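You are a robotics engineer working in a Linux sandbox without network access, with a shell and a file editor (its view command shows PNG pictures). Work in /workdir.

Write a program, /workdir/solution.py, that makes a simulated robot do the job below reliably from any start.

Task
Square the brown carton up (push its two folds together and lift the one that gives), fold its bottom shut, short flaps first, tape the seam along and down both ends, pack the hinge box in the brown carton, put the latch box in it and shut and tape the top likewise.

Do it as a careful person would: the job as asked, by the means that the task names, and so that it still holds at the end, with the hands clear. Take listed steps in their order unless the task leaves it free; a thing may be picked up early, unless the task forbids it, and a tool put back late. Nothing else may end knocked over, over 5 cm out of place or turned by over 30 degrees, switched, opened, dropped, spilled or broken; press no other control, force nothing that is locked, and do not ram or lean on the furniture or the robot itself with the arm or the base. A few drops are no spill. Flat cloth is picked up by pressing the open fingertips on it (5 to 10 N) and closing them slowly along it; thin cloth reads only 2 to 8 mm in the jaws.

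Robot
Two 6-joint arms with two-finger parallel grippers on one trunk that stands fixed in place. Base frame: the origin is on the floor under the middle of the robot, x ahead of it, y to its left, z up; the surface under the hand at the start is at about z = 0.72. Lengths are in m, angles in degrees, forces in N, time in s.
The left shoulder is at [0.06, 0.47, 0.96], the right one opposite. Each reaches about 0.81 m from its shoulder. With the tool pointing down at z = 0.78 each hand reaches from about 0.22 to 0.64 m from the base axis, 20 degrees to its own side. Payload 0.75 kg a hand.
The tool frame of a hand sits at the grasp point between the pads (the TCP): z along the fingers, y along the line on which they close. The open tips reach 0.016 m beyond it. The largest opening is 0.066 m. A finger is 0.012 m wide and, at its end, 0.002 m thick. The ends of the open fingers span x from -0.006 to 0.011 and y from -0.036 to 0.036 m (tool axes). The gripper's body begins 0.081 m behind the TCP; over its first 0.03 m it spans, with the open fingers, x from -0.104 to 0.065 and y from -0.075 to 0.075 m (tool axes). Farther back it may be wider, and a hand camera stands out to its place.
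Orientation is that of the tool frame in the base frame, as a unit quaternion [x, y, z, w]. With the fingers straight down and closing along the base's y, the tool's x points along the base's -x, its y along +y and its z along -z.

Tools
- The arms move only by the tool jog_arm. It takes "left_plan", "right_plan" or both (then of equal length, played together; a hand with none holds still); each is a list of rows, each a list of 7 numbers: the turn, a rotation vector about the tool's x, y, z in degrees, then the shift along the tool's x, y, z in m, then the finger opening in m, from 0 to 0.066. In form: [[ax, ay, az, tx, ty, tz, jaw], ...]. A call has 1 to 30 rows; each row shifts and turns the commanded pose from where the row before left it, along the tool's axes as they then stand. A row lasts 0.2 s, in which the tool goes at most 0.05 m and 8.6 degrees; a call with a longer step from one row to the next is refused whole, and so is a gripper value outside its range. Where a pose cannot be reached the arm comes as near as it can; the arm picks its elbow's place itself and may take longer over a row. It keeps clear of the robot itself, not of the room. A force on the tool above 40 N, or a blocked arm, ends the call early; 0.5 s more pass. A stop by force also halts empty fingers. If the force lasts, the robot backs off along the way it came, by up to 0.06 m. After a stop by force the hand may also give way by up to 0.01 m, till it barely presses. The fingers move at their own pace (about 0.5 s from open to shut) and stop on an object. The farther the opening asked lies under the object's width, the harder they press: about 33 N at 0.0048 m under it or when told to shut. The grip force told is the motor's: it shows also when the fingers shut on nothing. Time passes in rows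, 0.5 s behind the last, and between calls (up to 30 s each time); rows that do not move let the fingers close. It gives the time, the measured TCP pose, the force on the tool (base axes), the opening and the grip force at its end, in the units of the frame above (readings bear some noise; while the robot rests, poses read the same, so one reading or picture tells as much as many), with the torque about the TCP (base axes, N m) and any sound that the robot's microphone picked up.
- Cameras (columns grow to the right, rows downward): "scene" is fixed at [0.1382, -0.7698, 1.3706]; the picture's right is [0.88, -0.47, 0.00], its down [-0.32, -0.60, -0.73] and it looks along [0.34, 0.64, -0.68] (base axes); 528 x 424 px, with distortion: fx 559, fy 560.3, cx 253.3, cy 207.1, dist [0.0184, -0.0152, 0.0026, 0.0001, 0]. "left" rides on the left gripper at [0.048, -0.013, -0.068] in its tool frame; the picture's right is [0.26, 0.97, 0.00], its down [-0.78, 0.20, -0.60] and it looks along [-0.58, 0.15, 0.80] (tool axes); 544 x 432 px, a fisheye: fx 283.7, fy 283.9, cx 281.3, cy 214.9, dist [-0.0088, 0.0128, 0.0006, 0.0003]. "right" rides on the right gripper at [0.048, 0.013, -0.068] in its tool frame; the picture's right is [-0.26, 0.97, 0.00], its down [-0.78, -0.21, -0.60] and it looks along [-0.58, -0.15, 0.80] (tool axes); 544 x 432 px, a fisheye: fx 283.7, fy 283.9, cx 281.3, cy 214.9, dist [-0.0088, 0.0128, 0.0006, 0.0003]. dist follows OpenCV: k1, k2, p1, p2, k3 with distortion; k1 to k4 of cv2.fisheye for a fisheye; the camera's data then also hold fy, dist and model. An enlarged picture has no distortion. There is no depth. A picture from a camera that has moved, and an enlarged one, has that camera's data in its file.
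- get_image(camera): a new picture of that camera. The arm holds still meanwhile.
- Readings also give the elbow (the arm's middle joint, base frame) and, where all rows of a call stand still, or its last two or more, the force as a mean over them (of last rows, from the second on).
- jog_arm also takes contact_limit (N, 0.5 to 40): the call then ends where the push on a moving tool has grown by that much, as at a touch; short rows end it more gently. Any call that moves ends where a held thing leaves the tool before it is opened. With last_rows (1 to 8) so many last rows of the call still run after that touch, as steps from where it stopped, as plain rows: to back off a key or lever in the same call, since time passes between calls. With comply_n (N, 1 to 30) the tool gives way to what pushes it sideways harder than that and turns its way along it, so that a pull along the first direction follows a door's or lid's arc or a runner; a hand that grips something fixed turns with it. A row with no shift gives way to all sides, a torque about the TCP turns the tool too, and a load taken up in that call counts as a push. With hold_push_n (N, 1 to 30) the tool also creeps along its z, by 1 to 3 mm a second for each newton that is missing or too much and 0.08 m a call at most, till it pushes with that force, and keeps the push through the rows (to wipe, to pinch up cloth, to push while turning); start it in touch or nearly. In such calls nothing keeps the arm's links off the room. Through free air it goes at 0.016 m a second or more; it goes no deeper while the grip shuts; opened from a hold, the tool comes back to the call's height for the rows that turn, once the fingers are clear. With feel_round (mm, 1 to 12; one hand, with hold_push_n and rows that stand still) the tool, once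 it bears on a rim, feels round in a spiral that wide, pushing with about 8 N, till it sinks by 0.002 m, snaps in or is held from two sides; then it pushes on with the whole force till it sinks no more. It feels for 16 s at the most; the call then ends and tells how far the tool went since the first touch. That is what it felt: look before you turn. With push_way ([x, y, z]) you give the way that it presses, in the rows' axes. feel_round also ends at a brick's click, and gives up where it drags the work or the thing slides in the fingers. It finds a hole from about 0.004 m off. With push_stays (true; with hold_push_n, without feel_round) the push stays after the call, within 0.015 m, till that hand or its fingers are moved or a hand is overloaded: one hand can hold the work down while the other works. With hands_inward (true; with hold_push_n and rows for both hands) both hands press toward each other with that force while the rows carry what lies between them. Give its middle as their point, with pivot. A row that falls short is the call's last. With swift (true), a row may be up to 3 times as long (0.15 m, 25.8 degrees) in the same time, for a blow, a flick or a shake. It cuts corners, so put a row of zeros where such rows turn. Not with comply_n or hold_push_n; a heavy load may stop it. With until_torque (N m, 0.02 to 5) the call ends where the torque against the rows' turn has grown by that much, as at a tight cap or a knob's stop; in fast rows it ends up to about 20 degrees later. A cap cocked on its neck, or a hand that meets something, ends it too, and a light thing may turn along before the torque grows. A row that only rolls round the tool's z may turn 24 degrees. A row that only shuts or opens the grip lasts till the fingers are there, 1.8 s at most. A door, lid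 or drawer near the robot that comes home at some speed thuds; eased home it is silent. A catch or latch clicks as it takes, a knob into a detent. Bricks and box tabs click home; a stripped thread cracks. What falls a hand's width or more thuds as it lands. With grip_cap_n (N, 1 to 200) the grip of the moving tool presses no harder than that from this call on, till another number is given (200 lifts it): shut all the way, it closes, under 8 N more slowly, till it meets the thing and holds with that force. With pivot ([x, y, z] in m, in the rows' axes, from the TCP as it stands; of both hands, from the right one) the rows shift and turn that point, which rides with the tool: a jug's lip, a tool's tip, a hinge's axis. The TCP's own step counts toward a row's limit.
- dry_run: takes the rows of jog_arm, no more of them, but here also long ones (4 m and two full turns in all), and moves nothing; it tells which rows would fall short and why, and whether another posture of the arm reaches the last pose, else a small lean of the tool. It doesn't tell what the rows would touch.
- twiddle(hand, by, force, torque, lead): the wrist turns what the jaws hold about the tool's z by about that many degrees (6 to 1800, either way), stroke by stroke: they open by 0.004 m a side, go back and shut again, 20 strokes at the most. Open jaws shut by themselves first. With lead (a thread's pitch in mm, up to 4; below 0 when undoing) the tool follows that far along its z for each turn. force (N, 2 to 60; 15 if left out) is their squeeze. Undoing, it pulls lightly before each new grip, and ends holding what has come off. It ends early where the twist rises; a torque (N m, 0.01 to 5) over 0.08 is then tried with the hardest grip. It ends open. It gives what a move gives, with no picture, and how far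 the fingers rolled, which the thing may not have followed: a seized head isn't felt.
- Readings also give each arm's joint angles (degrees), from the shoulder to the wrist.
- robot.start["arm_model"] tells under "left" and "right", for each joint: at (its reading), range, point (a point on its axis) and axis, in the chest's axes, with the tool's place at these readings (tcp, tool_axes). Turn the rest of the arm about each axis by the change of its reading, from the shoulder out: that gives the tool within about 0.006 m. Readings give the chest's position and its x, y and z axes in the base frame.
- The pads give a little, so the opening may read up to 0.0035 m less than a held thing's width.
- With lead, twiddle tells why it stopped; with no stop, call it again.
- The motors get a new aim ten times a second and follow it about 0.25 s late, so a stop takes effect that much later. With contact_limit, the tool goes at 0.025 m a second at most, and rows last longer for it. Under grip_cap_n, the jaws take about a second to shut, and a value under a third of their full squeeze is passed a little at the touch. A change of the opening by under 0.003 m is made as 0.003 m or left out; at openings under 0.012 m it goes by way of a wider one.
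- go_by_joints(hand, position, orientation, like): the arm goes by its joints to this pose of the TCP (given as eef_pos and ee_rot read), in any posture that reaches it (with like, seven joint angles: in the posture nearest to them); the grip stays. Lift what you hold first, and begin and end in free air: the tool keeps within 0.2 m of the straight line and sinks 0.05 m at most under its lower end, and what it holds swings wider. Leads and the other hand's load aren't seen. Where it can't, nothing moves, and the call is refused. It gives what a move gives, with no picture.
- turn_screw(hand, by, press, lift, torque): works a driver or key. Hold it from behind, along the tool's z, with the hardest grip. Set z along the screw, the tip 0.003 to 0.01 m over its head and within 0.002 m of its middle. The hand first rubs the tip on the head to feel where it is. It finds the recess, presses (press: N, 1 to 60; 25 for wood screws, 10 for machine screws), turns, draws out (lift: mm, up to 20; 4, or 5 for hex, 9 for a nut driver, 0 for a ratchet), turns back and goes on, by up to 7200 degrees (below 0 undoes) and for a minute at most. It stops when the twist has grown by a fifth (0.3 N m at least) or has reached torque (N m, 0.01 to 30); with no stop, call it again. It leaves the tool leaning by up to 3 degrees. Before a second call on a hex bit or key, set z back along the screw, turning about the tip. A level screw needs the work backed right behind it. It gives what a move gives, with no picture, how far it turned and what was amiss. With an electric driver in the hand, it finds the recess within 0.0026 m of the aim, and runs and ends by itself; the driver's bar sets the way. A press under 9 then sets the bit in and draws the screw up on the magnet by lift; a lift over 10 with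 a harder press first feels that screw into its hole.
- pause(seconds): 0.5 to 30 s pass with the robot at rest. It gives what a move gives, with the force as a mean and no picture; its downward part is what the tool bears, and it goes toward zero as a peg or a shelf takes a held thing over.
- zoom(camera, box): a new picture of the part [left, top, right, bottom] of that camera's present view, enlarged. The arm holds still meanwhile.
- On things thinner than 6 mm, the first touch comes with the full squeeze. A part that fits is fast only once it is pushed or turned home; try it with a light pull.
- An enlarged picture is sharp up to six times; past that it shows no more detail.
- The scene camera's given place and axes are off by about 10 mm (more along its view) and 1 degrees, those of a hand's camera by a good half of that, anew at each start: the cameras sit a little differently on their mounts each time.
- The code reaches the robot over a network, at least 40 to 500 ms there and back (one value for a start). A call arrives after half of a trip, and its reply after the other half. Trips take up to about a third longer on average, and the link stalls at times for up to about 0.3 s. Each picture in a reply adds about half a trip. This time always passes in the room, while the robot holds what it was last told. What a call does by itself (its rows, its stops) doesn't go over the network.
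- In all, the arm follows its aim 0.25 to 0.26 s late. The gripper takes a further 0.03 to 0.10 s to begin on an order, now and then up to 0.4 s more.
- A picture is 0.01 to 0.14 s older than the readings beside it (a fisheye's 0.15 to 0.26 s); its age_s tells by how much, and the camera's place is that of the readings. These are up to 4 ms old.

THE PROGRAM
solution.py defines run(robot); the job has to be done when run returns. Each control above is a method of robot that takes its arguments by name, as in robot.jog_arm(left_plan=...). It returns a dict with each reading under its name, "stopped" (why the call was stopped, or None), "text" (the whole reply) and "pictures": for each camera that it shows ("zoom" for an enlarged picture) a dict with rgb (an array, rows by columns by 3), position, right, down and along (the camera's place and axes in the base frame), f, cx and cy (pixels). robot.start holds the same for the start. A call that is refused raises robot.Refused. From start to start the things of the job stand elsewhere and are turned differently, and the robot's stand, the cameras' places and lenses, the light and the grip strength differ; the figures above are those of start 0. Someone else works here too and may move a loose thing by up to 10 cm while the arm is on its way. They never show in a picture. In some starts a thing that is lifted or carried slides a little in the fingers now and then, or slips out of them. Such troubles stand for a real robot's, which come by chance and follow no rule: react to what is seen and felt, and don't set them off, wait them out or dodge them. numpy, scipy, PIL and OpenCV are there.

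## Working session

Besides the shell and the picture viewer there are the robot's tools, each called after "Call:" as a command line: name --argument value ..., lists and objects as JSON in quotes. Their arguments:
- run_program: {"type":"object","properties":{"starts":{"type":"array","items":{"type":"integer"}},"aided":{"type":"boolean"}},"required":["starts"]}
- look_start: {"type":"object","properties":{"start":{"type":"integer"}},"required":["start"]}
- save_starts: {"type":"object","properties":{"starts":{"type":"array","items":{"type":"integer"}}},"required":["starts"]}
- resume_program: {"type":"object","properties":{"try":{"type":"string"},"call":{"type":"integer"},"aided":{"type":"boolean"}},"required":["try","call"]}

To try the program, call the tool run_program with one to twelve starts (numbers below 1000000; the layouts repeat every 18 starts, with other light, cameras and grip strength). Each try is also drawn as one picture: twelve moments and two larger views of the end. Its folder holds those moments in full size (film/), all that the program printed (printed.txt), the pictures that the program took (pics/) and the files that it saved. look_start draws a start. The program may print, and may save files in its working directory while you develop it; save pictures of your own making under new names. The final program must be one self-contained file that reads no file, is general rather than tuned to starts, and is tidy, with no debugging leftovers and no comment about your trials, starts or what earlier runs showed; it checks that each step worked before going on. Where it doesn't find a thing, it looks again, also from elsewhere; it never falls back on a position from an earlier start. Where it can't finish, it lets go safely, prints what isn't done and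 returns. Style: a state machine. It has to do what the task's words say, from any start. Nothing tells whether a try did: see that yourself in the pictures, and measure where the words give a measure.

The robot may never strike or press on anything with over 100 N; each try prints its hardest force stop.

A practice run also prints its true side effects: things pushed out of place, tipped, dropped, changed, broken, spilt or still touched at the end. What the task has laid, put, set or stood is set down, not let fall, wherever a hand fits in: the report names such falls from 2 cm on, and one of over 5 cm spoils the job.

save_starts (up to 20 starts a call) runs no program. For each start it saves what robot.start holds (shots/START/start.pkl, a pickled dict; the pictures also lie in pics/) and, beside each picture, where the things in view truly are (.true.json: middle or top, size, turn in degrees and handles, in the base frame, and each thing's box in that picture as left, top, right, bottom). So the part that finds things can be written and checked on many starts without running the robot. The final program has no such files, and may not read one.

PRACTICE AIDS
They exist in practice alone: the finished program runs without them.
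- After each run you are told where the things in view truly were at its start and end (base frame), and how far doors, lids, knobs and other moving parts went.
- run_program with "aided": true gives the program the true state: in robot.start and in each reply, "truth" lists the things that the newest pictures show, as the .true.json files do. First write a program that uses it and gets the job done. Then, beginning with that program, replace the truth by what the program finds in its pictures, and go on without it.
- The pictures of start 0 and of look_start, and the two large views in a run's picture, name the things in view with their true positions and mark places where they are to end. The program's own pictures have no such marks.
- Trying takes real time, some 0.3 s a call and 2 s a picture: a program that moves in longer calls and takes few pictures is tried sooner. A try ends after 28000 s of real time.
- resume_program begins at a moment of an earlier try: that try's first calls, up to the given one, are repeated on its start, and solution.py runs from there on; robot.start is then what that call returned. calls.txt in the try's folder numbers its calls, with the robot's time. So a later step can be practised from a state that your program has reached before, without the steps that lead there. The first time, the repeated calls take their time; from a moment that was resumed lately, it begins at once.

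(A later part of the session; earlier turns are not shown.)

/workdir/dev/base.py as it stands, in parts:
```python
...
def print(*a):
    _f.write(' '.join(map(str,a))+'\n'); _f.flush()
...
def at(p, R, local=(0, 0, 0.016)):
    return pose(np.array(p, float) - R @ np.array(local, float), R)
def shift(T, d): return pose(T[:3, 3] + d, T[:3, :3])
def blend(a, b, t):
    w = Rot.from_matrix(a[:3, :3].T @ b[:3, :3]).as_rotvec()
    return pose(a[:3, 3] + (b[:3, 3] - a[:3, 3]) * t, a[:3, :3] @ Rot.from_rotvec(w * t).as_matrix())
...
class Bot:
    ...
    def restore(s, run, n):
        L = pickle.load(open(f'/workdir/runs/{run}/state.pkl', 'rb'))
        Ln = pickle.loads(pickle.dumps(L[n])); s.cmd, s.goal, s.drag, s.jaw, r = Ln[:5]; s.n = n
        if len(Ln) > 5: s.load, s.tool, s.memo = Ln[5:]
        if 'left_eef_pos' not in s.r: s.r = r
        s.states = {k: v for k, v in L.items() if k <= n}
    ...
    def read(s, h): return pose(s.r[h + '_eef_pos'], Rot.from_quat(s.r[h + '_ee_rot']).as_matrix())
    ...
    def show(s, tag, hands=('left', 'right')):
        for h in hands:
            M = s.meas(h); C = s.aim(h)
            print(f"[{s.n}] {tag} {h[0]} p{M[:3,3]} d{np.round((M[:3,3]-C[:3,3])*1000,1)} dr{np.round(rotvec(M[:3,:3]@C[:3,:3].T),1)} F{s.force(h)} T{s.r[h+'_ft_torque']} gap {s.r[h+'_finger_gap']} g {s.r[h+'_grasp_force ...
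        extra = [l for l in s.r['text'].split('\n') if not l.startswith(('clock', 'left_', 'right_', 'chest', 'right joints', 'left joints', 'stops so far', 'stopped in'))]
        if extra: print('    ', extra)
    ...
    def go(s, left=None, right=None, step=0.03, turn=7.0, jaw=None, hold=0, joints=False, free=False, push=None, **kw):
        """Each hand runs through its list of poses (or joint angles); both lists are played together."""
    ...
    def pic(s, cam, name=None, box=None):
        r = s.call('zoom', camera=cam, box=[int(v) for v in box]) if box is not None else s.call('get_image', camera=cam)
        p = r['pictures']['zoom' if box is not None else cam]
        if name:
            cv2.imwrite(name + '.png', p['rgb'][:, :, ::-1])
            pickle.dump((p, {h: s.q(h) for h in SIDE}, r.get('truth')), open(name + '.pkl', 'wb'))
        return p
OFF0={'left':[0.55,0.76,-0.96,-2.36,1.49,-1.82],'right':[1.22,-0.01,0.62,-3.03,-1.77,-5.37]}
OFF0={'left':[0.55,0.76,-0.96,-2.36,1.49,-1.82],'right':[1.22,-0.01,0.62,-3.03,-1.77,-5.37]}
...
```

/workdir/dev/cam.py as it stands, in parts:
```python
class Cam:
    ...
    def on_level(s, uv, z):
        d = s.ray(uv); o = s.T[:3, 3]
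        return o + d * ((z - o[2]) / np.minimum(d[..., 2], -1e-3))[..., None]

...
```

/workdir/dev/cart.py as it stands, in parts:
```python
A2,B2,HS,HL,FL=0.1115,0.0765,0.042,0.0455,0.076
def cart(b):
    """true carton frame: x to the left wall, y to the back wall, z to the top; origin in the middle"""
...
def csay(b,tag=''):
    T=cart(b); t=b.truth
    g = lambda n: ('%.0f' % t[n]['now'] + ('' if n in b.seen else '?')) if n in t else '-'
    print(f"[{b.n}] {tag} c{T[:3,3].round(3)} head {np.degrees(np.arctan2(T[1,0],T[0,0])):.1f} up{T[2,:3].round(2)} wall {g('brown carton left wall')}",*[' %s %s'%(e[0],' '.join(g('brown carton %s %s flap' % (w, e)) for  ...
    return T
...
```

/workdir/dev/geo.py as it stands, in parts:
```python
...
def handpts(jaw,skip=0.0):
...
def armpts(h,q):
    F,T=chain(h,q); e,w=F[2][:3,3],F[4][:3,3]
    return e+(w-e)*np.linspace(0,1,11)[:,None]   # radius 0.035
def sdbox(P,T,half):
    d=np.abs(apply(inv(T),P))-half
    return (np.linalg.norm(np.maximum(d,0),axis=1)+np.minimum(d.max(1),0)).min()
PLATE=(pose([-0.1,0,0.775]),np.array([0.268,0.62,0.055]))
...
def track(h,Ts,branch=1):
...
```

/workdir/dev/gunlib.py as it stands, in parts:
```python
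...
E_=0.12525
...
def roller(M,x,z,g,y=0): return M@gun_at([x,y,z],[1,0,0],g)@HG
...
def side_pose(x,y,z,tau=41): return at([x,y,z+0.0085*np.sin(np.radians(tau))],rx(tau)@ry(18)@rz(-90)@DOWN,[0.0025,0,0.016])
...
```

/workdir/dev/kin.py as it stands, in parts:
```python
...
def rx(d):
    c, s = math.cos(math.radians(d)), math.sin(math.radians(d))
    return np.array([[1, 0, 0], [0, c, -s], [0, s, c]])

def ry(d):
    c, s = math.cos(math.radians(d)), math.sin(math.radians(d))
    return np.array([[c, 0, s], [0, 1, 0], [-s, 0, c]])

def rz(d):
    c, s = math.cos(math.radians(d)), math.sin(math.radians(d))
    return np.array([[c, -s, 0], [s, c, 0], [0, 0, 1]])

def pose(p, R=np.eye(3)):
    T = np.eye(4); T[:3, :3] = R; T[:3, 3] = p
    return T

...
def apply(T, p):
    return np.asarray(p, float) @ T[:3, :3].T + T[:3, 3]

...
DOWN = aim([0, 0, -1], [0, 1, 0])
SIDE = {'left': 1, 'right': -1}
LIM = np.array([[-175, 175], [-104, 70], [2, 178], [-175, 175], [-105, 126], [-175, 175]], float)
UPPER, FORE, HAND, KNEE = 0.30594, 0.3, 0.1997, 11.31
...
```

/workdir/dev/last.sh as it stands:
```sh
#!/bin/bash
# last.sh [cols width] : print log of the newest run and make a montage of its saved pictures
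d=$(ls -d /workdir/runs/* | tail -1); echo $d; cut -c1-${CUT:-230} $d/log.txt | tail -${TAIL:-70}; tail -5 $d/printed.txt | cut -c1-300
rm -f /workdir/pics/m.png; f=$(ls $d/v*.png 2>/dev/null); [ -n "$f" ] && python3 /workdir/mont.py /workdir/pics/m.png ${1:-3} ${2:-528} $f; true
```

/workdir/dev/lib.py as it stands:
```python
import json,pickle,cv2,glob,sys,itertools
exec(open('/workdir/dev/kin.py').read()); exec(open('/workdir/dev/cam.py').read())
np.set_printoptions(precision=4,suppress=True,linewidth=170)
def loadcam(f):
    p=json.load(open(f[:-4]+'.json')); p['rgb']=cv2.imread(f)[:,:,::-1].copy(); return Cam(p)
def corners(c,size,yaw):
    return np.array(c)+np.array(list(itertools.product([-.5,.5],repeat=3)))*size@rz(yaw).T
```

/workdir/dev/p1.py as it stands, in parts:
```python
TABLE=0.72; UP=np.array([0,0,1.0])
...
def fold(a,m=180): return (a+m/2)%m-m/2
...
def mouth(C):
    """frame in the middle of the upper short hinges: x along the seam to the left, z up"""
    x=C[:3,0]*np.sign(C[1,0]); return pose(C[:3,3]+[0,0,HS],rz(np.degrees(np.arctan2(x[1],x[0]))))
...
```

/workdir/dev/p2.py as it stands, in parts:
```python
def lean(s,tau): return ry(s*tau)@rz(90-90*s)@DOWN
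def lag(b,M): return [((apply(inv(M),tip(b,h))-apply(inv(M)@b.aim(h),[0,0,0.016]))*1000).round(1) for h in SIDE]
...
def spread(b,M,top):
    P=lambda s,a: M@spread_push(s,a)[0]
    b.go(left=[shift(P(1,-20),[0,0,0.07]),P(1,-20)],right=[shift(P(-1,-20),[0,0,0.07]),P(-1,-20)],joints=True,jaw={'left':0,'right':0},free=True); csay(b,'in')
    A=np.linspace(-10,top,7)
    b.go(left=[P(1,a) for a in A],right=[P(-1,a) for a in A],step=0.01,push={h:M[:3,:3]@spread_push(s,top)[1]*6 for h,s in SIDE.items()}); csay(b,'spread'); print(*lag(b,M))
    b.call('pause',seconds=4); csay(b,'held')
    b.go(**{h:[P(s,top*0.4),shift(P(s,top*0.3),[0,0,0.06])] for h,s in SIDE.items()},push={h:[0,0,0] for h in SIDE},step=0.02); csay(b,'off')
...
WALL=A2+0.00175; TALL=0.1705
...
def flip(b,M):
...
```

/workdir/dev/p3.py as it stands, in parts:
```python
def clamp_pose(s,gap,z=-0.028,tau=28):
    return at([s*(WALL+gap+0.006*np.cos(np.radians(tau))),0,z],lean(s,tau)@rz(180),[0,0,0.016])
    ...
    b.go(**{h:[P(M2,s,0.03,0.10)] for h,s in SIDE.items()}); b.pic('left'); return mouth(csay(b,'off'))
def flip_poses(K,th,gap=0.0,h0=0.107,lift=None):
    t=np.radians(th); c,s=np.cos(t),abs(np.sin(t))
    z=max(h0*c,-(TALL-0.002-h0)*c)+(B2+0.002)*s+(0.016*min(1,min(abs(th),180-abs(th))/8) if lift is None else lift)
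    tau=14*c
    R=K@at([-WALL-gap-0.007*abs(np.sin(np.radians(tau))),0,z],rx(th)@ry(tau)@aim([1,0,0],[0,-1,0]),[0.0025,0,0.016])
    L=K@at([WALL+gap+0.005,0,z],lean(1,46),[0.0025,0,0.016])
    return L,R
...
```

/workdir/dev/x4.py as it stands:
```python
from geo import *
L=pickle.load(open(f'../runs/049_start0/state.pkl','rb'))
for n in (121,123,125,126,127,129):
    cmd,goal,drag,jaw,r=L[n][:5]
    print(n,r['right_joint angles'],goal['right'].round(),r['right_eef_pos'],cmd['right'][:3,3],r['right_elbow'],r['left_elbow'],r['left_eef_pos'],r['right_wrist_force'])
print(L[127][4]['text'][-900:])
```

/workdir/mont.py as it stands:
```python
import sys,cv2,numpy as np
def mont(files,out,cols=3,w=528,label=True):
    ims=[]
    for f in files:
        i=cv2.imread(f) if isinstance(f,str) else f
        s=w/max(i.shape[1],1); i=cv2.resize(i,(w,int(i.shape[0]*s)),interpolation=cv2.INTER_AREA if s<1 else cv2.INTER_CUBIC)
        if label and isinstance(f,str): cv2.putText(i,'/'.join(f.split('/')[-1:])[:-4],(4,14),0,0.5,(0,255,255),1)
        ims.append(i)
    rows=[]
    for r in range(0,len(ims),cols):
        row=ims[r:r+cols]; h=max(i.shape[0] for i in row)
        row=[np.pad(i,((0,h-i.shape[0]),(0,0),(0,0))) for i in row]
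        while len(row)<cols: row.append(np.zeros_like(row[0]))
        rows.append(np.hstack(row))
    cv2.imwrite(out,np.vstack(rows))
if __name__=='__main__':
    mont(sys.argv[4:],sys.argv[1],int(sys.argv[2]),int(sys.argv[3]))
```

```bash
cd /workdir/dev; TAIL=100 ./last.sh | sed -e 's/wall 90  b 90 90 90 90 //' | cut -c1-130
```

```text
/workdir/runs/052_start0
[148] start c[ 0.329 -0.113  0.841] head 125.9 up[-0. -0. -1.]  t 0 -0 1 - FL [ 4. -5. -2.] FR [ 1.  1. -8.] 
[152] squeezed c[ 0.33  -0.113  0.841] head 125.3 up[ 0. -0. -1.]  t 0 -0 1 - FL [-10.  21.  -0.] FR [13. -3. -4.] 
[-3.2 -0.7  3.7] [1.  0.2 0.2]
[153] lift c[ 0.329 -0.113  0.841] head 125.3 up[-0. -0. -1.]  t 0 -0 1 - FL [-4.  6. -7.] FR [ 6. -7. -7.] 
[-2.7 -0.2  2.8] [1.4 0.6 0.1]
[154] moved c[0.29  0.016 0.841] head 91.1 up[-0. -0. -1.]  t 0 -0 1 - FL [-9. 14.  2.] FR [10. -2. -4.] 
[-5.5  0.7  3.2] [-0.9 -2.6  2.6]
[155] down c[0.29  0.017 0.841] head 90.9 up[ 0. -0. -1.]  t 0 -0 1 - FL [3. 7. 6.] FR [ 2. -8.  5.] 
[158] off c[0.29  0.018 0.841] head 90.9 up[-0. -0. -1.]  t 0 -0 1 0 FL [ 0. -1. -7.] FR [ 1.  2. -6.] 
[161] squeezed c[0.29  0.018 0.841] head 90.5 up[-0. -0. -1.]  t 0 -0 1 0 FL [-5. 17.  2.] FR [ -6. -18.   1.] 
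[-2.8 -2.2  1.6] [ 1.6 -1.5  1.8]
[162] lift c[0.29  0.018 0.841] head 90.5 up[-0. -0. -1.]  t 0 -0 1 0 FL [ 0.  9. -8.] FR [ 0. -9. -7.] 
[-2.  -0.6  1. ] [2.4 0.6 0.9]
[163] moved c[ 0.302 -0.147  0.841] head 123.3 up[-0. -0. -1.]  t 0 -0 1 0 FL [-9. 22.  1.] FR [ -5. -11.   0.] 
[-2.6 -1.2  3.4] [ 1.6  0.3 -1. ]
[164] down c[ 0.302 -0.149  0.841] head 123.3 up[-0.  0. -1.]  t 0 -0 1 0 FL [-4.  6.  5.] FR [ 8. -8.  3.] 
[167] off c[ 0.302 -0.148  0.841] head 123.5 up[-0.  0. -1.]  t 0 -0 1 0 FL [ 0. -1. -7.] FR [ 0.  1. -6.] 
[170] squeezed c[ 0.302 -0.147  0.841] head 122.8 up[-0. -0. -1.]  t 0 -0 1 0 FL [-7. 18.  2.] FR [16. -4. -4.] 
[-2.1 -2.1  1.5] [ 1.2  0.9 -0.7]
[171] lift c[ 0.302 -0.147  0.841] head 122.8 up[-0. -0. -1.]  t 0 -0 1 0 FL [-4.  7. -8.] FR [ 6. -6. -8.] 
[-1.6 -0.3  1.8] [ 1.8  1.9 -1.3]
[172] moved c[0.262 0.016 0.841] head 92.1 up[-0.  0. -1.]  t 0 -0 1 0 FL [-9. 11.  1.] FR [ -7. -12.   3.] 
[-3.7  3.1  3.3] [-0.1 -1.5  2.5]
[173] down c[0.262 0.017 0.841] head 91.5 up[-0. -0. -1.]  t 0 -0 1 0 FL [1. 9. 6.] FR [ 2. -8.  5.] 
[176] off c[0.262 0.017 0.841] head 91.2 up[-0. -0. -1.]  t 0 -0 1 0 FL [ 0. -1. -8.] FR [ 0.  2. -7.] 
[179] squeezed c[0.262 0.018 0.841] head 90.8 up[-0. -0. -1.]  t 0 -0 1 0 FL [-7. 22.  1.] FR [ -5. -20.   1.] 
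[-2.3 -1.9  2.1] [ 2.1 -2.2  2. ]
[180] lift c[0.262 0.017 0.841] head 91.1 up[-0.  0. -1.]  t 0 -0 1 0 FL [ 0. 12. -9.] FR [ -0. -10.  -9.] 
[-2.9 -1.2  2.5] [ 1.2 -0.8  2.7]
[181] moved c[ 0.302 -0.147  0.842] head 123.3 up[ 0.01 -0.   -1.  ]  t 0 -0 1 0 FL [-10.  24.   1.] FR [ -3. -13.   0.] 
[-3.  -0.5  4.3] [ 1.3  0.8 -0.9]
[182] down c[ 0.303 -0.148  0.842] head 123.4 up[ 0.01 -0.   -1.  ]  t 0 -0 1 0 FL [-7. 11.  5.] FR [ 8. -9.  5.] 
[185] off c[ 0.302 -0.146  0.841] head 123.3 up[-0. -0. -1.]  t 0 -0 1 0 FL [ 2. -1. -7.] FR [ 2.  2. -6.] 
[188] squeezed c[ 0.302 -0.146  0.841] head 122.7 up[-0.  0. -1.]  t 0 -0 1 0 FL [-8. 18.  1.] FR [12. -6. -4.] 
[-2.  -1.4  2.5] [ 2.   0.7 -0.3]
[189] lift c[ 0.301 -0.145  0.841] head 122.5 up[-0.  0. -1.]  t 0 -0 1 0 FL [-4.  8. -9.] FR [ 6. -9. -7.] 
[-1.7 -1.   3.9] [ 2.2  1.8 -0.5]
[190] moved c[0.262 0.018 0.841] head 91.4 up[-0. -0. -1.]  t 0 -0 1 0 FL [-9. 15.  0.] FR [ -6. -17.   2.] 
[-3.   2.8  4.6] [ 1.6 -0.8  2.1]
[191] down c[0.262 0.019 0.841] head 91.2 up[-0.  0. -1.]  t 0 -0 1 0 FL [1. 8. 5.] FR [ 1. -9.  4.] 
[194] off c[0.262 0.019 0.841] head 91.0 up[-0. -0. -1.]  t 0 -0 1 0 FL [ 1. -1. -7.] FR [ 1.  2. -7.] 
[196] pre l p[0.2581 0.171  0.838 ] d[-1.3 -4.5  1.7] dr[-0.7  0.2 -0. ] F[ 1.8 -0.6  3.9] T[-0.25, 0.09, -0.16] gap 0.0 g 25.8 q[
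[196] pre r p[ 0.267  -0.1373  0.8292] d[ 2.2 -0.3  0.8] dr[ 0.1 -0.5 -0.1] F[-4.2 -1.5  7.3] T[-0.28, 0.04, 0.03] gap 0.0657 g 0.
[198] squeezed c[0.264 0.02  0.841] head 90.8 up[-0. -0. -1.]  t 0 -0 1 0 FL [-6. 18.  1.] FR [ -4. -15.  10.] 
[ 0.9 -0.7 -0.2] [ 0.2 -1.4  0.2]
[199] -50 c[0.255 0.02  0.872] head 89.4 up[-0.03  0.77 -0.64]  t 0 -0 1 0 FL [-3. 16.  4.] FR [ -3. -15.   8.] 
[ 1.  -1.9  1.9] [-0.2 -1.8  0.3] -50.0
[200] -90 c[0.261 0.02  0.855] head 89.9 up[ 0.02  0.73 -0.69]  t 0 -2 7 0 FL [ 1. 13.  7.] FR [ -7. -20.  18.] 
[ 2.2 -1.9  2.3] [ 0.8 -3.6 10. ] -46.6
[202] -130 c[0.239 0.02  0.852] head 92.1 up[-0.04  0.99 -0.11]  t 0 2 7? 0 FL [ 5. 10. -9.] FR [  5.  -8. -11.] 
[ 1.6 -1.3 -0.3] [ 1.2 -3.4  0.1] -83.6
[203] -172 c[0.24  0.02  0.811] head 89.1 up[-0.01  0.88  0.47]  t 0 2 7? 0 FL [ 0. 10.  6.] FR [  4. -11.   6.] 
[ 0.1 -1.2  3.2] [-0.  -6.4  2.8] -118.0
!! limit right [  38.   38.  133.  123.   72. -178.] [  39.   44.  134.  127.   74. -165.]
[204] -180 c[0.246 0.022 0.808] head 88.7 up[0.   0.96 0.27]  t 0 3 7? 0 FL [-5. 18.  8.] FR [ -1. -18.  14.] 
[ 2.5 -1.   1.6] [ 2.3 -8.7  8.4] -105.9
!! limit right [  33.   44.  133.  122.   74. -180.] [  39.   44.  137.  127.   76. -178.]
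[205] free c[0.271 0.021 0.799] head 89.3 up[ 0.  1. -0.]  t 0 1 7? 1 FL [  6.  -5. -10.] FR [4. 3. 2.] 
!! limit right [  33.    2.  137.  108.   60. -180.] [  33.   44.  143.  122.   76. -145.]
[207] end c[0.271 0.021 0.799] head 89.3 up[ 0.  1. -0.]  t 0 1 7? 1 FL [ 2. -1. -7.] FR [-0.  0. -7.] 
[209] in c[0.271 0.021 0.799] head 89.3 up[ 0.  1. -0.]  t 0 1 7? 1 FL [ 2. -1.  5.] FR [1. 1. 5.] 
[210] spread c[0.285 0.02  0.81 ] head 89.1 up[ 0.    0.99 -0.16]  t 0 2 7? 14 FL [-8.  8.  8.] FR [1. 1. 4.] 
[ 3.7 -1.4 -6.6] [ -4.8   1.2 -14.9]
[211] held c[0.286 0.019 0.811] head 89.1 up[ 0.    0.99 -0.17]  t -0 2 7? 14 FL [-6.  6.  8.] FR [ 1. -0.  3.] 
[212] off c[0.271 0.02  0.799] head 89.2 up[ 0.  1. -0.]  t -0 1 7? 1 FL [ 1. -1. -6.] FR [ 1.  1. -7.] 
[213] end c[0.271 0.02  0.799] head 89.2 up[ 0.  1. -0.]  t -0 1 1 1 FL [ 1. -1. -6.] FR [ 1.  1. -7.] 
```

```bash
cd /workdir/dev; cat > x1.py <<'EOF'
def run(robot):
    b=Bot(robot,OFF0); b.restore('051_start0',147); b.pic('scene'); M=mouth(csay(b,'start'))
    b.tool={h:(0,0,0.016) for h in SIDE}
    for ro,jaw,tau in ((180,0.0,28),(180,0.05,55),(0,0.05,28),(0,0.0,28),(0,0.05,45),(90,0.0,35)):
        loc={180:[-0.004,0,0.016],0:[0.011,0,0.016],90:[0,0,0.016]}[ro]
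        P=lambda s,gap=0,up=0: M@at([s*(WALL+gap),0,-0.03+up],lean(s,tau)@rz(ro if s>0 else -ro),loc)
        try:
            b.go(**{h:[P(s,0.04,0.12),P(s,0.02)] for h,s in SIDE.items()},joints=True,jaw={'left':jaw,'right':jaw},free=True)
        except Exception as e: print(e); continue
        b.go(**{h:[P(s,0.001)] for h,s in SIDE.items()},step=0.008,free=True)
        b.go(**{h:[P(s)]*3 for h,s in SIDE.items()},push={h:-s*14*M[:3,0] for h,s in SIDE.items()}); csay(b,(ro,jaw,tau)); print(*lag(b,M))
        b.go(**{h:[P(s,0,0.015)] for h,s in SIDE.items()},step=0.004); csay(b,'lift'); print(*lag(b,M))
        if ro==180 and jaw: b.pic('left','v1'); b.pic('right','v2')
        b.go(**{h:[P(s)] for h,s in SIDE.items()},step=0.004)
        b.go(**{h:[P(s)]*2+[P(s,0.02),P(s,0.04,0.12)] for h,s in SIDE.items()},step=0.02,push={h:[0,0,0] for h in SIDE}); M=mouth(cart(b))
EOF
./mk.sh cam.py cart.py p1.py p2.py gunlib.py p3.py x1.py
```

```text
(no output)
```

Call:
resume_program --try "051_start0" --call 147 --aided true

```text
start 0: the program ran to its end; ended at 419 s after 42 calls; force stops 0; side effects: none; picture: runs/053_start0/film.png
truly, at the start (base frame, m): brown carton middle [0.32, -0.135, 0.722], turned -90.0 degrees; hinge box middle [0.394, 0.201, 0.734], turned -170.0 degrees; brown carton inside top [0.28, -0.135, 0.798], turned -90.0 degrees; latch box middle [0.444, 0.1, 0.737], turned 175.0 degrees; brown carton left wall middle [0.32, -0.1, 0.728], turned to 2.0 degrees (shut 90.0, open 0.0); brown carton left top flap middle [0.4, -0.1, 0.728], turned to 0.0 degrees (shut 90.0, open 0.0); brown carton left bottom flap middle [0.24, -0.1, 0.728], turned to 0.0 degrees (shut 90.0, open 0.0); brown carton front top flap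 middle [0.404, -0.135, 0.722], turned to 0.0 degrees (shut 90.0, open 0.0); brown carton front bottom flap middle [0.236, -0.135, 0.722], turned to 0.0 degrees (shut 90.0, open 0.0); brown carton back wall middle [0.32, -0.285, 0.731], turned to 178.0 degrees (shut 90.0, open 0.0); brown carton back top flap middle [0.404, -0.285, 0.731], turned to 0.0 degrees (shut 90.0, open 0.0); brown carton back bottom flap middle [0.236, -0.285, 0.731], turned to 0.0 degrees (shut 90.0, open 0.0); brown carton right wall middle [0.32, -0.32, 0.724], turned to 2.0 degrees (shut 90.0, open 0.0); brown carton right top flap middle [0.4, -0.32, 0.724], turned to -0.0 degrees (shut 90.0, open 0.0); brown carton right bottom flap middle [0.24, -0.32, 0.724], turned to -0.0 degrees (shut 90.0, open 0.0); leaflet middle [0.699, -0.21, 0.853], turned -90.0 degrees
truly, at the end (base frame, m): brown carton middle [0.262, -0.153, 0.841], turned -56.0 degrees; hinge box middle [0.33, 0.357, 0.734], turned -180.0 degrees; brown carton inside top [0.325, -0.109, 0.881], turned -56.0 degrees; latch box middle [0.468, 0.355, 0.737], turned -180.0 degrees; brown carton left bottom flap middle [0.284, -0.049, 0.883], turned to 89.8 degrees (shut 90.0, open 0.0); brown carton right bottom flap middle [0.367, -0.17, 0.883], turned to 89.8 degrees (shut 90.0, open 0.0); brown carton left wall middle [0.262, -0.017, 0.841], turned to 89.8 degrees (shut 90.0, open 0.0); brown carton right wall middle [0.389, -0.202, 0.841], turned to 89.8 degrees (shut 90.0, open 0.0); brown carton back bottom flap middle [0.357, -0.088, 0.887], turned to 90.0 degrees (shut 90.0, open 0.0); brown carton front bottom flap middle [0.293, -0.131, 0.887], turned to 90.1 degrees (shut 90.0, open 0.0); brown carton back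 wall middle [0.389, -0.066, 0.841], turned to 90.2 degrees (shut 90.0, open 0.0); brown carton left top flap middle [0.262, -0.017, 0.762], turned to 0.0 degrees (shut 90.0, open 0.0); brown carton right top flap middle [0.388, -0.202, 0.762], turned to -0.0 degrees (shut 90.0, open 0.0); brown carton front top flap middle [0.262, -0.152, 0.758], turned to 0.6 degrees (shut 90.0, open 0.0); leaflet middle [0.699, -0.21, 0.853], turned -90.0 degrees; red tape gun middle [0.432, -0.543, 0.749], turned 8.0 degrees
truly, parts that move: brown carton left wall turns from 90 (shut) to 0 (open) degrees: 2 at the start, 2 to 89.9 on the way, 89.8 at the end; brown carton left top flap turns from 90 (shut) to 0 (open) degrees: 0 at the start, 0 to 0 on the way, 0 at the end; brown carton left bottom flap turns from 90 (shut) to 0 (open) degrees: 0 at the start, 0 to 90.3 on the way, 89.8 at the end; brown carton front top flap turns from 90 (shut) to 0 (open) degrees: 0 at the start, 0 to 1.2 on the way, 0.6 at the end; brown carton front bottom flap turns from 90 (shut) to 0 (open) degrees: 0 at the start, 0 to 90.2 on the way, 90.1 at the end; brown carton back wall turns from 90 (shut) to 0 (open) degrees: 178 at the start, 90.2 to 178 on the way, 90.2 at the end; brown carton back top flap turns from 90 (shut) to 0 (open) degrees: 0 at the start, 0 to 0.7 on the way, 0.7 at the end; brown carton back bottom flap turns from 90 (shut) to 0 (open) degrees: 0 at the start, 0 to 90.3 on the way, 90 at the end
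```

```bash
cd /workdir/dev; TAIL=100 ./last.sh | sed -e 's/wall 90  b 90 90 90 90 //' | cut -c1-150
```

```text
/workdir/runs/053_start0
[148] start c[ 0.329 -0.113  0.841] head 126.0 up[-0. -0. -1.]  t - -0 1 - FL [ 4. -5. -2.] FR [ 1.  1. -8.] 
[152] (180, 0.0, 28) c[ 0.329 -0.112  0.841] head 125.8 up[-0. -0. -1.]  t - -0 1 - FL [-10.  18.   1.] FR [17. -3. -3.] 
[-0.8 -0.3  1.5] [-0.3 -0.  -0.1]
[153] lift c[ 0.33  -0.113  0.841] head 125.4 up[-0. -0. -1.]  t - -0 1 - FL [-5.  5. -7.] FR [ 6. -7. -7.] 
[-2.   0.6  3.2] [-1.4  1.   0.1]
[158] (180, 0.05, 55) c[ 0.329 -0.113  0.841] head 124.9 up[-0. -0. -1.]  t - -0 1 - FL [-11.  18.   2.] FR [18. -7. -5.] 
[-0.7  1.3  0.4] [-0.6  1.8 -0.8]
[159] lift c[ 0.328 -0.113  0.841] head 124.5 up[-0. -0. -1.]  t - -0 1 - FL [-9. 10. -8.] FR [ 7. -9. -6.] 
[-0.8  1.2 -1. ] [-0.8  1.8 -0.7]
[167] (0, 0.05, 28) c[ 0.329 -0.113  0.841] head 124.2 up[-0. -0. -1.]  t 0 -0 1 0 FL [-10.  15.   3.] FR [18. -5. -4.] 
[-1.7 -0.1  1.4] [-0.3  0.4 -0.4]
[168] lift c[ 0.329 -0.113  0.841] head 124.4 up[-0. -0. -1.]  t 0 -0 1 0 FL [-6. 10. -9.] FR [  7. -11.  -6.] 
[-1.8 -0.8  0.9] [-0.6  0.2  0.2]
[173] (0, 0.0, 28) c[ 0.328 -0.112  0.841] head 124.9 up[-0.  0. -1.]  t 0 -0 1 0 FL [-12.  22.   1.] FR [10. -7. -4.] 
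[-1.3  1.2  2.1] [-0.2  1.1  0.1]
[174] lift c[ 0.328 -0.112  0.841] head 124.9 up[-0.  0. -1.]  t 0 -0 1 0 FL [-8.  9. -8.] FR [ 7. -8. -7.] 
[-1.3  0.9  2.5] [-0.  -0.7 -0.5]
[179] (0, 0.05, 45) c[ 0.327 -0.112  0.841] head 124.2 up[-0. -0. -1.]  t 0 -0 1 0 FL [-10.  18.   5.] FR [12. -7. -5.] 
[-1.5  1.5  1. ] [-0.7  0.1 -0.6]
[180] lift c[ 0.327 -0.112  0.841] head 124.2 up[-0. -0. -1.]  t 0 -0 1 0 FL [-6.  9. -5.] FR [ 8. -9. -7.] 
[-1.7  1.9  0.4] [-0.8  1.  -1.2]
[186] (90, 0.0, 35) c[ 0.328 -0.111  0.842] head 124.5 up[ 0.  0. -1.]  t 0 -0 1 0 FL [-10.  18.   2.] FR [15. -8.  0.] 
[-0.2 -1.   0.7] [-3.5 -0.9  0.4]
[187] lift c[ 0.327 -0.111  0.856] head 124.5 up[ 0.01  0.   -1.  ]  t 0 -0 1 0 FL [-6. 12. -9.] FR [  7. -11.  -7.] 
[ 0.1  0.2 -0. ] [-3.6  0.3 -1.2]
```

```bash
cd /workdir/dev; cat > x2.py <<'EOF'
from geo import *
for f in ('p1.py','p2.py','gunlib.py','p3.py'): exec(open(f).read())
E=E_
path=[(-E-0.015,-0.035,-38),(-E,-0.035,-38),(-E,-0.008,-38),(-.121,.016,-28),(-.103,.019,-18),(-0.055,0.017,-5),(0.02,.017,15),(0.102,.017,34),(.123,.014,46),(E+.003,.002,52),(E,-0.035,52)]
f,bd=handpts(0.022); HP=np.vstack([f,bd]); f0,_=handpts(0.0); HP0=np.vstack([f0,bd])
def ev(h,Ts,P):
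    Q=track(h,Ts,1)
    if Q is None: return (0.7,0,0,-1)
    w=max(np.linalg.norm(T[:3,3]-HAND*T[:3,2]-[0.06,0.47*SIDE[h],0.96]) for T in Ts)
    W=np.vstack([apply(T,P) for T in Ts]); A=np.vstack([armpts(h,q) for q in Q])
    return w,np.minimum(Q-LIM[:,0],LIM[:,1]-Q).min(),abs(Q[:,4]).min(),min(sdbox(W,*PLATE),sdbox(A,*PLATE)-0.035)
for cx,cy,hd in itertools.product((0.32,0.335,0.35),(-0.125,-0.15),(112,118,124,130)):
    o=[]
    for z in (0.8835,0.811):
        M=pose([cx,cy,z],rz(hd))
        o.append([ev('right',[roller(M,*p) for p in path],HP),ev('left',[M@side_pose(0.04,-0.052,0.007)],HP0),ev('left',[M@at([WALL+g,0,-0.02],lean(1,28)@rz(90)) for g in (0,0.02)],HP0)])
    o=np.array(o); r=np.c_[o[...,0].max(0),o[...,1:].min(0)]
    T=roller(M,*path[-1]); w=T[:3,3]-HAND*T[:3,2]
    print(cx,cy,hd,' | '.join('%.3f %2.0f %2.0f %.3f'%tuple(v) for v in r),'carton %.3f'%(cx-abs(np.cos(np.radians(hd)))*WALL-np.sin(np.radians(hd))*0.078-0.168),'wrist',w.round(2))
EOF
python3 x2.py
```

```text
0.32 -0.125 112 0.700  0  0 -1.000 | 0.587  9 75 0.178 | 0.445 38 18 0.023 carton 0.037 wrist [0.05 0.16 1.  ]
0.32 -0.125 118 0.700  0  0 -1.000 | 0.565 16 67 0.170 | 0.446 38 18 0.014 carton 0.030 wrist [0.03 0.13 1.  ]
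0.32 -0.125 124 0.589 16 22 0.052 | 0.544 20 59 0.154 | 0.450 37 21 0.011 carton 0.024 wrist [0.   0.09 1.  ]
0.32 -0.125 130 0.559 23 23 0.052 | 0.524 24 52 0.138 | 0.457 36 25 0.011 carton 0.019 wrist [-0.02  0.06  1.  ]
0.32 -0.15 112 0.700  0  0 -1.000 | 0.606  1 80 0.169 | 0.467 34 21 0.023 carton 0.037 wrist [0.05 0.13 1.  ]
0.32 -0.15 118 0.594 14 22 0.052 | 0.584 11 69 0.170 | 0.469 34 21 0.014 carton 0.030 wrist [0.03 0.1  1.  ]
0.32 -0.15 124 0.565 22 22 0.052 | 0.563 16 60 0.154 | 0.473 33 24 0.011 carton 0.024 wrist [0.   0.07 1.  ]
0.32 -0.15 130 0.535 28 24 0.052 | 0.543 21 53 0.138 | 0.481 32 28 0.011 carton 0.019 wrist [-0.02  0.03  1.  ]
0.335 -0.125 112 0.700  0  0 -1.000 | 0.597  6 79 0.192 | 0.451 37 19 0.036 carton 0.052 wrist [0.07 0.16 1.  ]
0.335 -0.125 118 0.700  0  0 -1.000 | 0.575 13 69 0.184 | 0.451 37 19 0.023 carton 0.045 wrist [0.04 0.13 1.  ]
0.335 -0.125 124 0.588 16 22 0.052 | 0.554 18 61 0.168 | 0.455 36 21 0.015 carton 0.039 wrist [0.02 0.09 1.  ]
0.335 -0.125 130 0.557 24 23 0.052 | 0.534 22 54 0.152 | 0.462 35 24 0.011 carton 0.034 wrist [-0.01  0.06  1.  ]
0.335 -0.15 112 0.700  0  0 -1.000 | 0.700  0  0 -1.000 | 0.473 33 21 0.036 carton 0.052 wrist [0.07 0.13 1.  ]
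0.335 -0.15 118 0.594 14 22 0.052 | 0.594  7 72 0.184 | 0.474 33 22 0.023 carton 0.045 wrist [0.04 0.1  1.  ]
0.335 -0.15 124 0.564 22 22 0.052 | 0.572 14 63 0.168 | 0.478 33 24 0.015 carton 0.039 wrist [0.02 0.07 1.  ]
0.335 -0.15 130 0.533 28 25 0.052 | 0.552 19 55 0.152 | 0.485 32 28 0.011 carton 0.034 wrist [-0.01  0.03  1.  ]
0.35 -0.125 112 0.700  0  0 -1.000 | 0.700 -0  0 -1.000 | 0.458 36 20 0.051 carton 0.067 wrist [0.08 0.16 1.  ]
0.35 -0.125 118 0.700  0  0 -1.000 | 0.586 10 72 0.197 | 0.457 36 19 0.036 carton 0.060 wrist [0.06 0.13 1.  ]
0.35 -0.125 124 0.587 16 22 0.052 | 0.564 16 63 0.182 | 0.460 35 21 0.023 carton 0.054 wrist [0.03 0.09 1.  ]
0.35 -0.125 130 0.555 24 24 0.052 | 0.544 20 56 0.166 | 0.466 35 24 0.015 carton 0.049 wrist [0.01 0.06 1.  ]
0.35 -0.15 112 0.700  0  0 -1.000 | 0.700  0  0 -1.000 | 0.480 32 22 0.051 carton 0.067 wrist [0.08 0.13 1.  ]
0.35 -0.15 118 0.593 14 22 0.052 | 0.604  3 76 0.178 | 0.480 32 22 0.036 carton 0.060 wrist [0.06 0.1  1.  ]
0.35 -0.15 124 0.563 22 23 0.052 | 0.582 11 66 0.182 | 0.483 32 24 0.023 carton 0.054 wrist [0.03 0.07 1.  ]
0.35 -0.15 130 0.531 29 26 0.052 | 0.562 16 57 0.166 | 0.489 31 28 0.015 carton 0.049 wrist [0.01 0.03 1.  ]
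```

```bash
cd /workdir/dev; python3 x4.py 2>&1 | cut -c1-400 | tail -22; grep -h "~" ../runs/04*/log.txt | grep -v heard | cut -c1-200 | head
```

```text
127 [94.5, 54.5, 0.0, 48.5, -60.0, 95.2, 46.9] [ 96.  54.  49. -63.  93.  42.] [0.19, 0.0733, 0.9253] [0.19   0.0733 0.9253] [0.0378, -0.1919, 1.086] [0.2639, 0.331, 1.141] [0.3338, 0.0544, 0.8698] [1.5, -13.8, -4.3]
129 [92.1, 36.3, 0.0, 63.8, -55.5, 85.9, 54.8] [ 93.  37.  66. -58.  83.  51.] [0.2053, 0.051, 1.0001] [0.2089 0.0465 1.0134] [0.0519, -0.2439, 1.1661] [0.2639, 0.331, 1.141] [0.3337, 0.0543, 0.8699] [-1.8, 20.4, -4.7]
.288, -0.51]
left_wrist_force: [0.0, -0.3, 0.4]
left_ft_torque: [0.05, -0.02, 0.06]
left_finger_gap: 0.066
left_grasp_force: 0.0
left_joint angles: [34.2, 42.5, 0.0, 91.5, 76.2, 78.0, 43.5]
left_elbow: [0.2639, 0.331, 1.141]
right_eef_pos: [0.19, 0.0733, 0.9253]
right_ee_rot: [-0.376, 0.768, -0.294, 0.426]
right_wrist_force: [1.5, -13.8, -4.3]
right_ft_torque: [0.37, 0.4, 0.15]
right_finger_gap: 0.0218
right_grasp_force: 32.7
right_joint angles: [94.5, 54.5, 0.0, 48.5, -60.0, 95.2, 46.9]
right_elbow: [0.0378, -0.1919, 1.086]
right joints allow a turn about the tool's z of: [130.0, -220.0]
chest position: [-0.0001, -0.0002, 0.9599]
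chest axes: [[1.0, 0.0, 0.0], [0.0, 1.0, 0.0], [0.0, 0.0, 1.0]]
stops so far: 1, the hardest at 40 N
stopped in row 4 (right hand): the force on the tool passed its limit at 40 N (the readings are from after the stop); the commanded pose is now the measured one
```

```bash
cd /workdir; python3 mont.py pics/m.png 3 528 shots/{1,2,3,8,13,15}/pics/000_scene.png; cat mont.py
```

```text
import sys,cv2,numpy as np
def mont(files,out,cols=3,w=528,label=True):
    ims=[]
    for f in files:
        i=cv2.imread(f) if isinstance(f,str) else f
        s=w/max(i.shape[1],1); i=cv2.resize(i,(w,int(i.shape[0]*s)),interpolation=cv2.INTER_AREA if s<1 else cv2.INTER_CUBIC)
        if label and isinstance(f,str): cv2.putText(i,'/'.join(f.split('/')[-1:])[:-4],(4,14),0,0.5,(0,255,255),1)
        ims.append(i)
    rows=[]
    for r in range(0,len(ims),cols):
        row=ims[r:r+cols]; h=max(i.shape[0] for i in row)
        row=[np.pad(i,((0,h-i.shape[0]),(0,0),(0,0))) for i in row]
        while len(row)<cols: row.append(np.zeros_like(row[0]))
        rows.append(np.hstack(row))
    cv2.imwrite(out,np.vstack(rows))
if __name__=='__main__':
    mont(sys.argv[4:],sys.argv[1],int(sys.argv[2]),int(sys.argv[3]))
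```

View /workdir/pics/m.png

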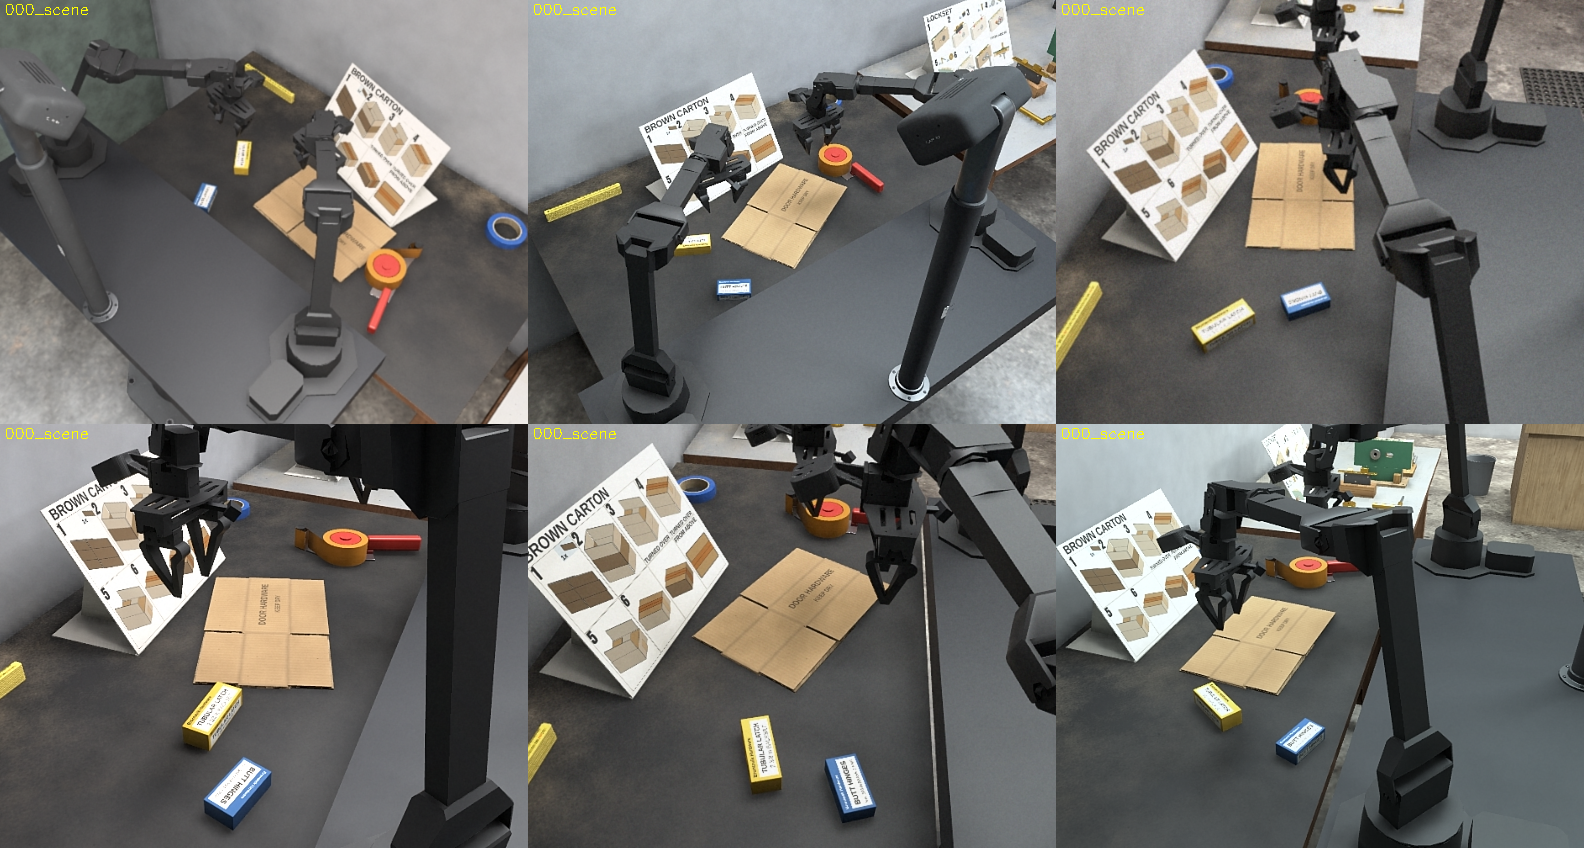

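```bash
cd /workdir/dev; python3 - <<'EOF'
from lib import *
for s,uv in ((1,(97,305)),(2,(380,382)),(15,(520,255))):
    c=loadcam(f'../shots/{s}/pics/000_scene.png'); print(s,c.on_level(np.array(uv),0.83),c.T[:3,3])
c=loadcam('../shots/1/pics/000_scene.png')
for uv in ((495,232),(240,67),(293,97)): print(c.on_level(np.array(uv),0.75))
for s,uvs in ((1,[(170,180),(385,345)]),(2,[(180,310),(370,225)]),(3,[(362,90),(330,420)]),(8,[(315,420),(400,170)]),(13,[(398,110),(412,420)]),(15,[(322,160),(240,420)])):
    c=loadcam(f'../shots/{s}/pics/000_scene.png'); print(s,c.on_level(np.array(uvs),0.83).round(3).tolist())
EOF
```

```text
1 [-0.1839  0.044   0.83  ] [-0.4319 -0.7305  2.1735]
2 [-0.1804 -0.0081  0.83  ] [-0.5501  0.5806  2.0059]
15 [-0.1713  0.0056  0.83  ] [0.0575 1.0097 1.4863]
[ 0.7801 -0.5802  0.75  ]
[0.8093 0.488  0.75  ]
[0.8191 0.2362 0.75  ]
1 [[0.222, 0.216, 0.83], [0.227, -0.558, 0.83]]
2 [[0.231, 0.26, 0.83], [0.181, -0.31, 0.83]]
3 [[0.167, -0.58, 0.83], [0.173, 0.324, 0.83]]
8 [[0.176, 0.41, 0.83], [0.197, -0.115, 0.83]]
13 [[0.186, -0.426, 0.83], [0.195, 0.234, 0.83]]
15 [[0.26, -0.277, 0.83], [0.223, 0.512, 0.83]]
```

```bash
cd /workdir/dev; cat > x2.py <<'EOF'
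from geo import *
for f in ('p1.py','p2.py','gunlib.py','p3.py'): exec(open(f).read())
f,bd=handpts(0.06); HP=np.vstack([f,bd])
def panels(al,ash=0):
    o=[]
    for w in (1,-1):
        o.append((pose([0,w*B2,-HS]),np.array([A2,0.002,HL])))
        o.append((pose([0,w*B2,HL-HS],rx(w*al))@pose([0,0,FL/2]),np.array([A2,0.002,FL/2])))
        o.append((pose([w*A2,0,-HS]),np.array([0.002,B2,HS])))
        o.append((pose([w*A2,0,0],ry(-w*ash))@pose([0,0,FL/2]),np.array([0.002,B2,FL/2])))
    return o
for al in (0,-15,-25,-40):
  best=[]
  for tilt in range(0,31,5):
    for sh in np.arange(-0.03,0.021,0.005):
        R=rz(-90)@ry(-tilt)@DOWN
        c=min(sdbox(apply(at([0,sh,0.7275+0.012-0.811+dz],R),HP),*p) for p in panels(al) for dz in (0,0.02,0.04,0.07))
        best.append((round(c,4),tilt,round(sh,3)))
  print(al,sorted(best)[::-1][:6])
EOF
python3 x2.py
```

```text
0 [(np.float64(0.007), 0, np.float64(0.0)), (np.float64(0.006), 0, np.float64(-0.02)), (np.float64(0.0055), 0, np.float64(0.02)), (np.float64(0.0049), 5, np.float64(-0.03)), (np.float64(0.0044), 5, np.float64(-0.01)), (np.float64(0.0035), 0, np.float64(-0.015))]
-15 [(np.float64(0.0014), 5, np.float64(-0.005)), (np.float64(0.0008), 25, np.float64(-0.03)), (np.float64(0.0006), 0, np.float64(0.005)), (np.float64(0.0005), 20, np.float64(-0.025)), (np.float64(0.0003), 20, np.float64(-0.03)), (np.float64(0.0003), 15, np.float64(0.015))]
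-25 [(np.float64(0.0056), 20, np.float64(-0.03)), (np.float64(0.0032), 15, np.float64(-0.015)), (np.float64(0.0028), 20, np.float64(-0.025)), (np.float64(0.0021), 15, np.float64(-0.02)), (np.float64(0.0018), 10, np.float64(-0.015)), (np.float64(0.0015), 15, np.float64(-0.03))]
-40 [(np.float64(0.0115), 15, np.float64(-0.025)), (np.float64(0.0082), 15, np.float64(-0.02)), (np.float64(0.0077), 15, np.float64(-0.03)), (np.float64(0.0075), 20, np.float64(-0.03)), (np.float64(0.0067), 10, np.float64(-0.015)), (np.float64(0.0055), 10, np.float64(-0.01))]
```

```bash
cd /workdir/dev; python3 - <<'EOF'
s=open('p3.py').read()
a=s.index('def clamp_pose'); b=s.index('def flip_poses')
s=s[:a]+'''def clamp_pose(s,gap,z=-0.022,tau=30):
    return at([s*(WALL+gap+0.002),0,z],lean(s,tau)@rz(90*s),[0.0025,0,0.016])
def shove(b,M,M2,F=13,lift=0.006):
    P=lambda M,s,gap=0,up=0: shift(M@clamp_pose(s,gap),[0,0,up])
    b.tool={h:(0,0,0.016) for h in SIDE}
    b.go(**{h:[P(M,s,0.04,0.11),P(M,s,0.02)] for h,s in SIDE.items()},joints=True,jaw={'left':0,'right':0},free=True)
    b.go(**{h:[P(M,s,0.001)] for h,s in SIDE.items()},step=0.008,free=True)
    b.go(**{h:[P(M,s)]*3 for h,s in SIDE.items()},push={h:-s*F*M[:3,0] for h,s in SIDE.items()}); csay(b,'squeezed'); print(*lag(b,M))
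    W=[blend(M,M2,t) for t in np.linspace(0,1,7)]
    b.go(**{h:[P(M,s,0,lift)] for h,s in SIDE.items()},step=0.004)
    b.go(**{h:[P(w,s,0,lift) for w in W[1:]] for h,s in SIDE.items()},step=0.014,turn=4,push={h:-s*F*M2[:3,0] for h,s in SIDE.items()}); csay(b,'moved'); print(*lag(b,M2))
    b.go(**{h:[P(M2,s)] for h,s in SIDE.items()},step=0.004)
    b.go(**{h:[P(M2,s)]*2+[P(M2,s,0.02)] for h,s in SIDE.items()},step=0.01,push={h:[0,0,0] for h in SIDE})
    b.go(**{h:[P(M2,s,0.04,0.11)] for h,s in SIDE.items()}); b.pic('left'); return mouth(csay(b,'off'))
'''+s[b:]
s+='''
def pack(b,M,name,z,off):
    b.pic('left'); t=b.truth[name]; B=pose([*t['centre'][:2],TABLE],rz(fold(t['yaw'])))
    H=at([off,0,t['size'][2]-0.017],ry(-14)@DOWN,[0.0025,0,0.016]); up=lambda T,d: shift(T,[0,0,d])
    b.go(left=[up(B@H,0.22),up(B@H,0.08)],joints=True,jaw={'left':0.066},free=True)
    b.go(left=B@H,step=0.02); b.go(jaw={'left':0.0},hold=4); b.show('grip',['left'])
    G=pose([*M[:2,3],z],M[:3,:3]@rz(-90))@pose([0.005,0,0])
    b.go(left=[up(B@H,0.18),shift(G@H,[0,0,0.90-z])],step=0.025,hold=2); b.pic('left'); b.show('over',['left']); print(b.truth[name])
    b.go(left=up(G@H,0.02),step=0.015); b.show('in',['left']); b.go(left=up(G@H,0.0),step=0.005); b.show('down',['left']); print(b.truth[name]); csay(b,'down'); b.pic('scene','v%d'%b.n)
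    b.go(jaw={'left':0.062},hold=3); b.go(left=shift(G@H,[0,0,0.92-z]),step=0.02); b.pic('left','v%d'%b.n); print(b.truth[name]); return mouth(csay(b,'packed'))
'''
open('p3.py','w').write(s)
EOF
cat > x1.py <<'EOF'
def run(robot):
    b=Bot(robot,OFF0); b.restore('051_start0',147); b.pic('scene'); M=mouth(csay(b,'start'))
    A=pose([0.35,-0.13,M[2,3]],rz(132)); B=pose([0.35,0.02,M[2,3]],rz(90))
    M=shove(b,M,B); M=shove(b,M,A); M=shove(b,M,B)
    flip(b,M); b.pic('scene'); M=mouth(csay(b,'end'))
    spread(b,M,75); b.pic('scene'); M=mouth(csay(b,'end'))
    b.go(right=at([0.33,-0.25,0.98],DOWN),left=at([0.38,0.3,0.95],DOWN),joints=True,free=True)
    M=pack(b,M,'hinge box',0.7275,0.014); M=pack(b,M,'latch box',0.7555,0.005)
EOF
./mk.sh cam.py cart.py p1.py p2.py gunlib.py p3.py x1.py
```

```text
(no output)
```

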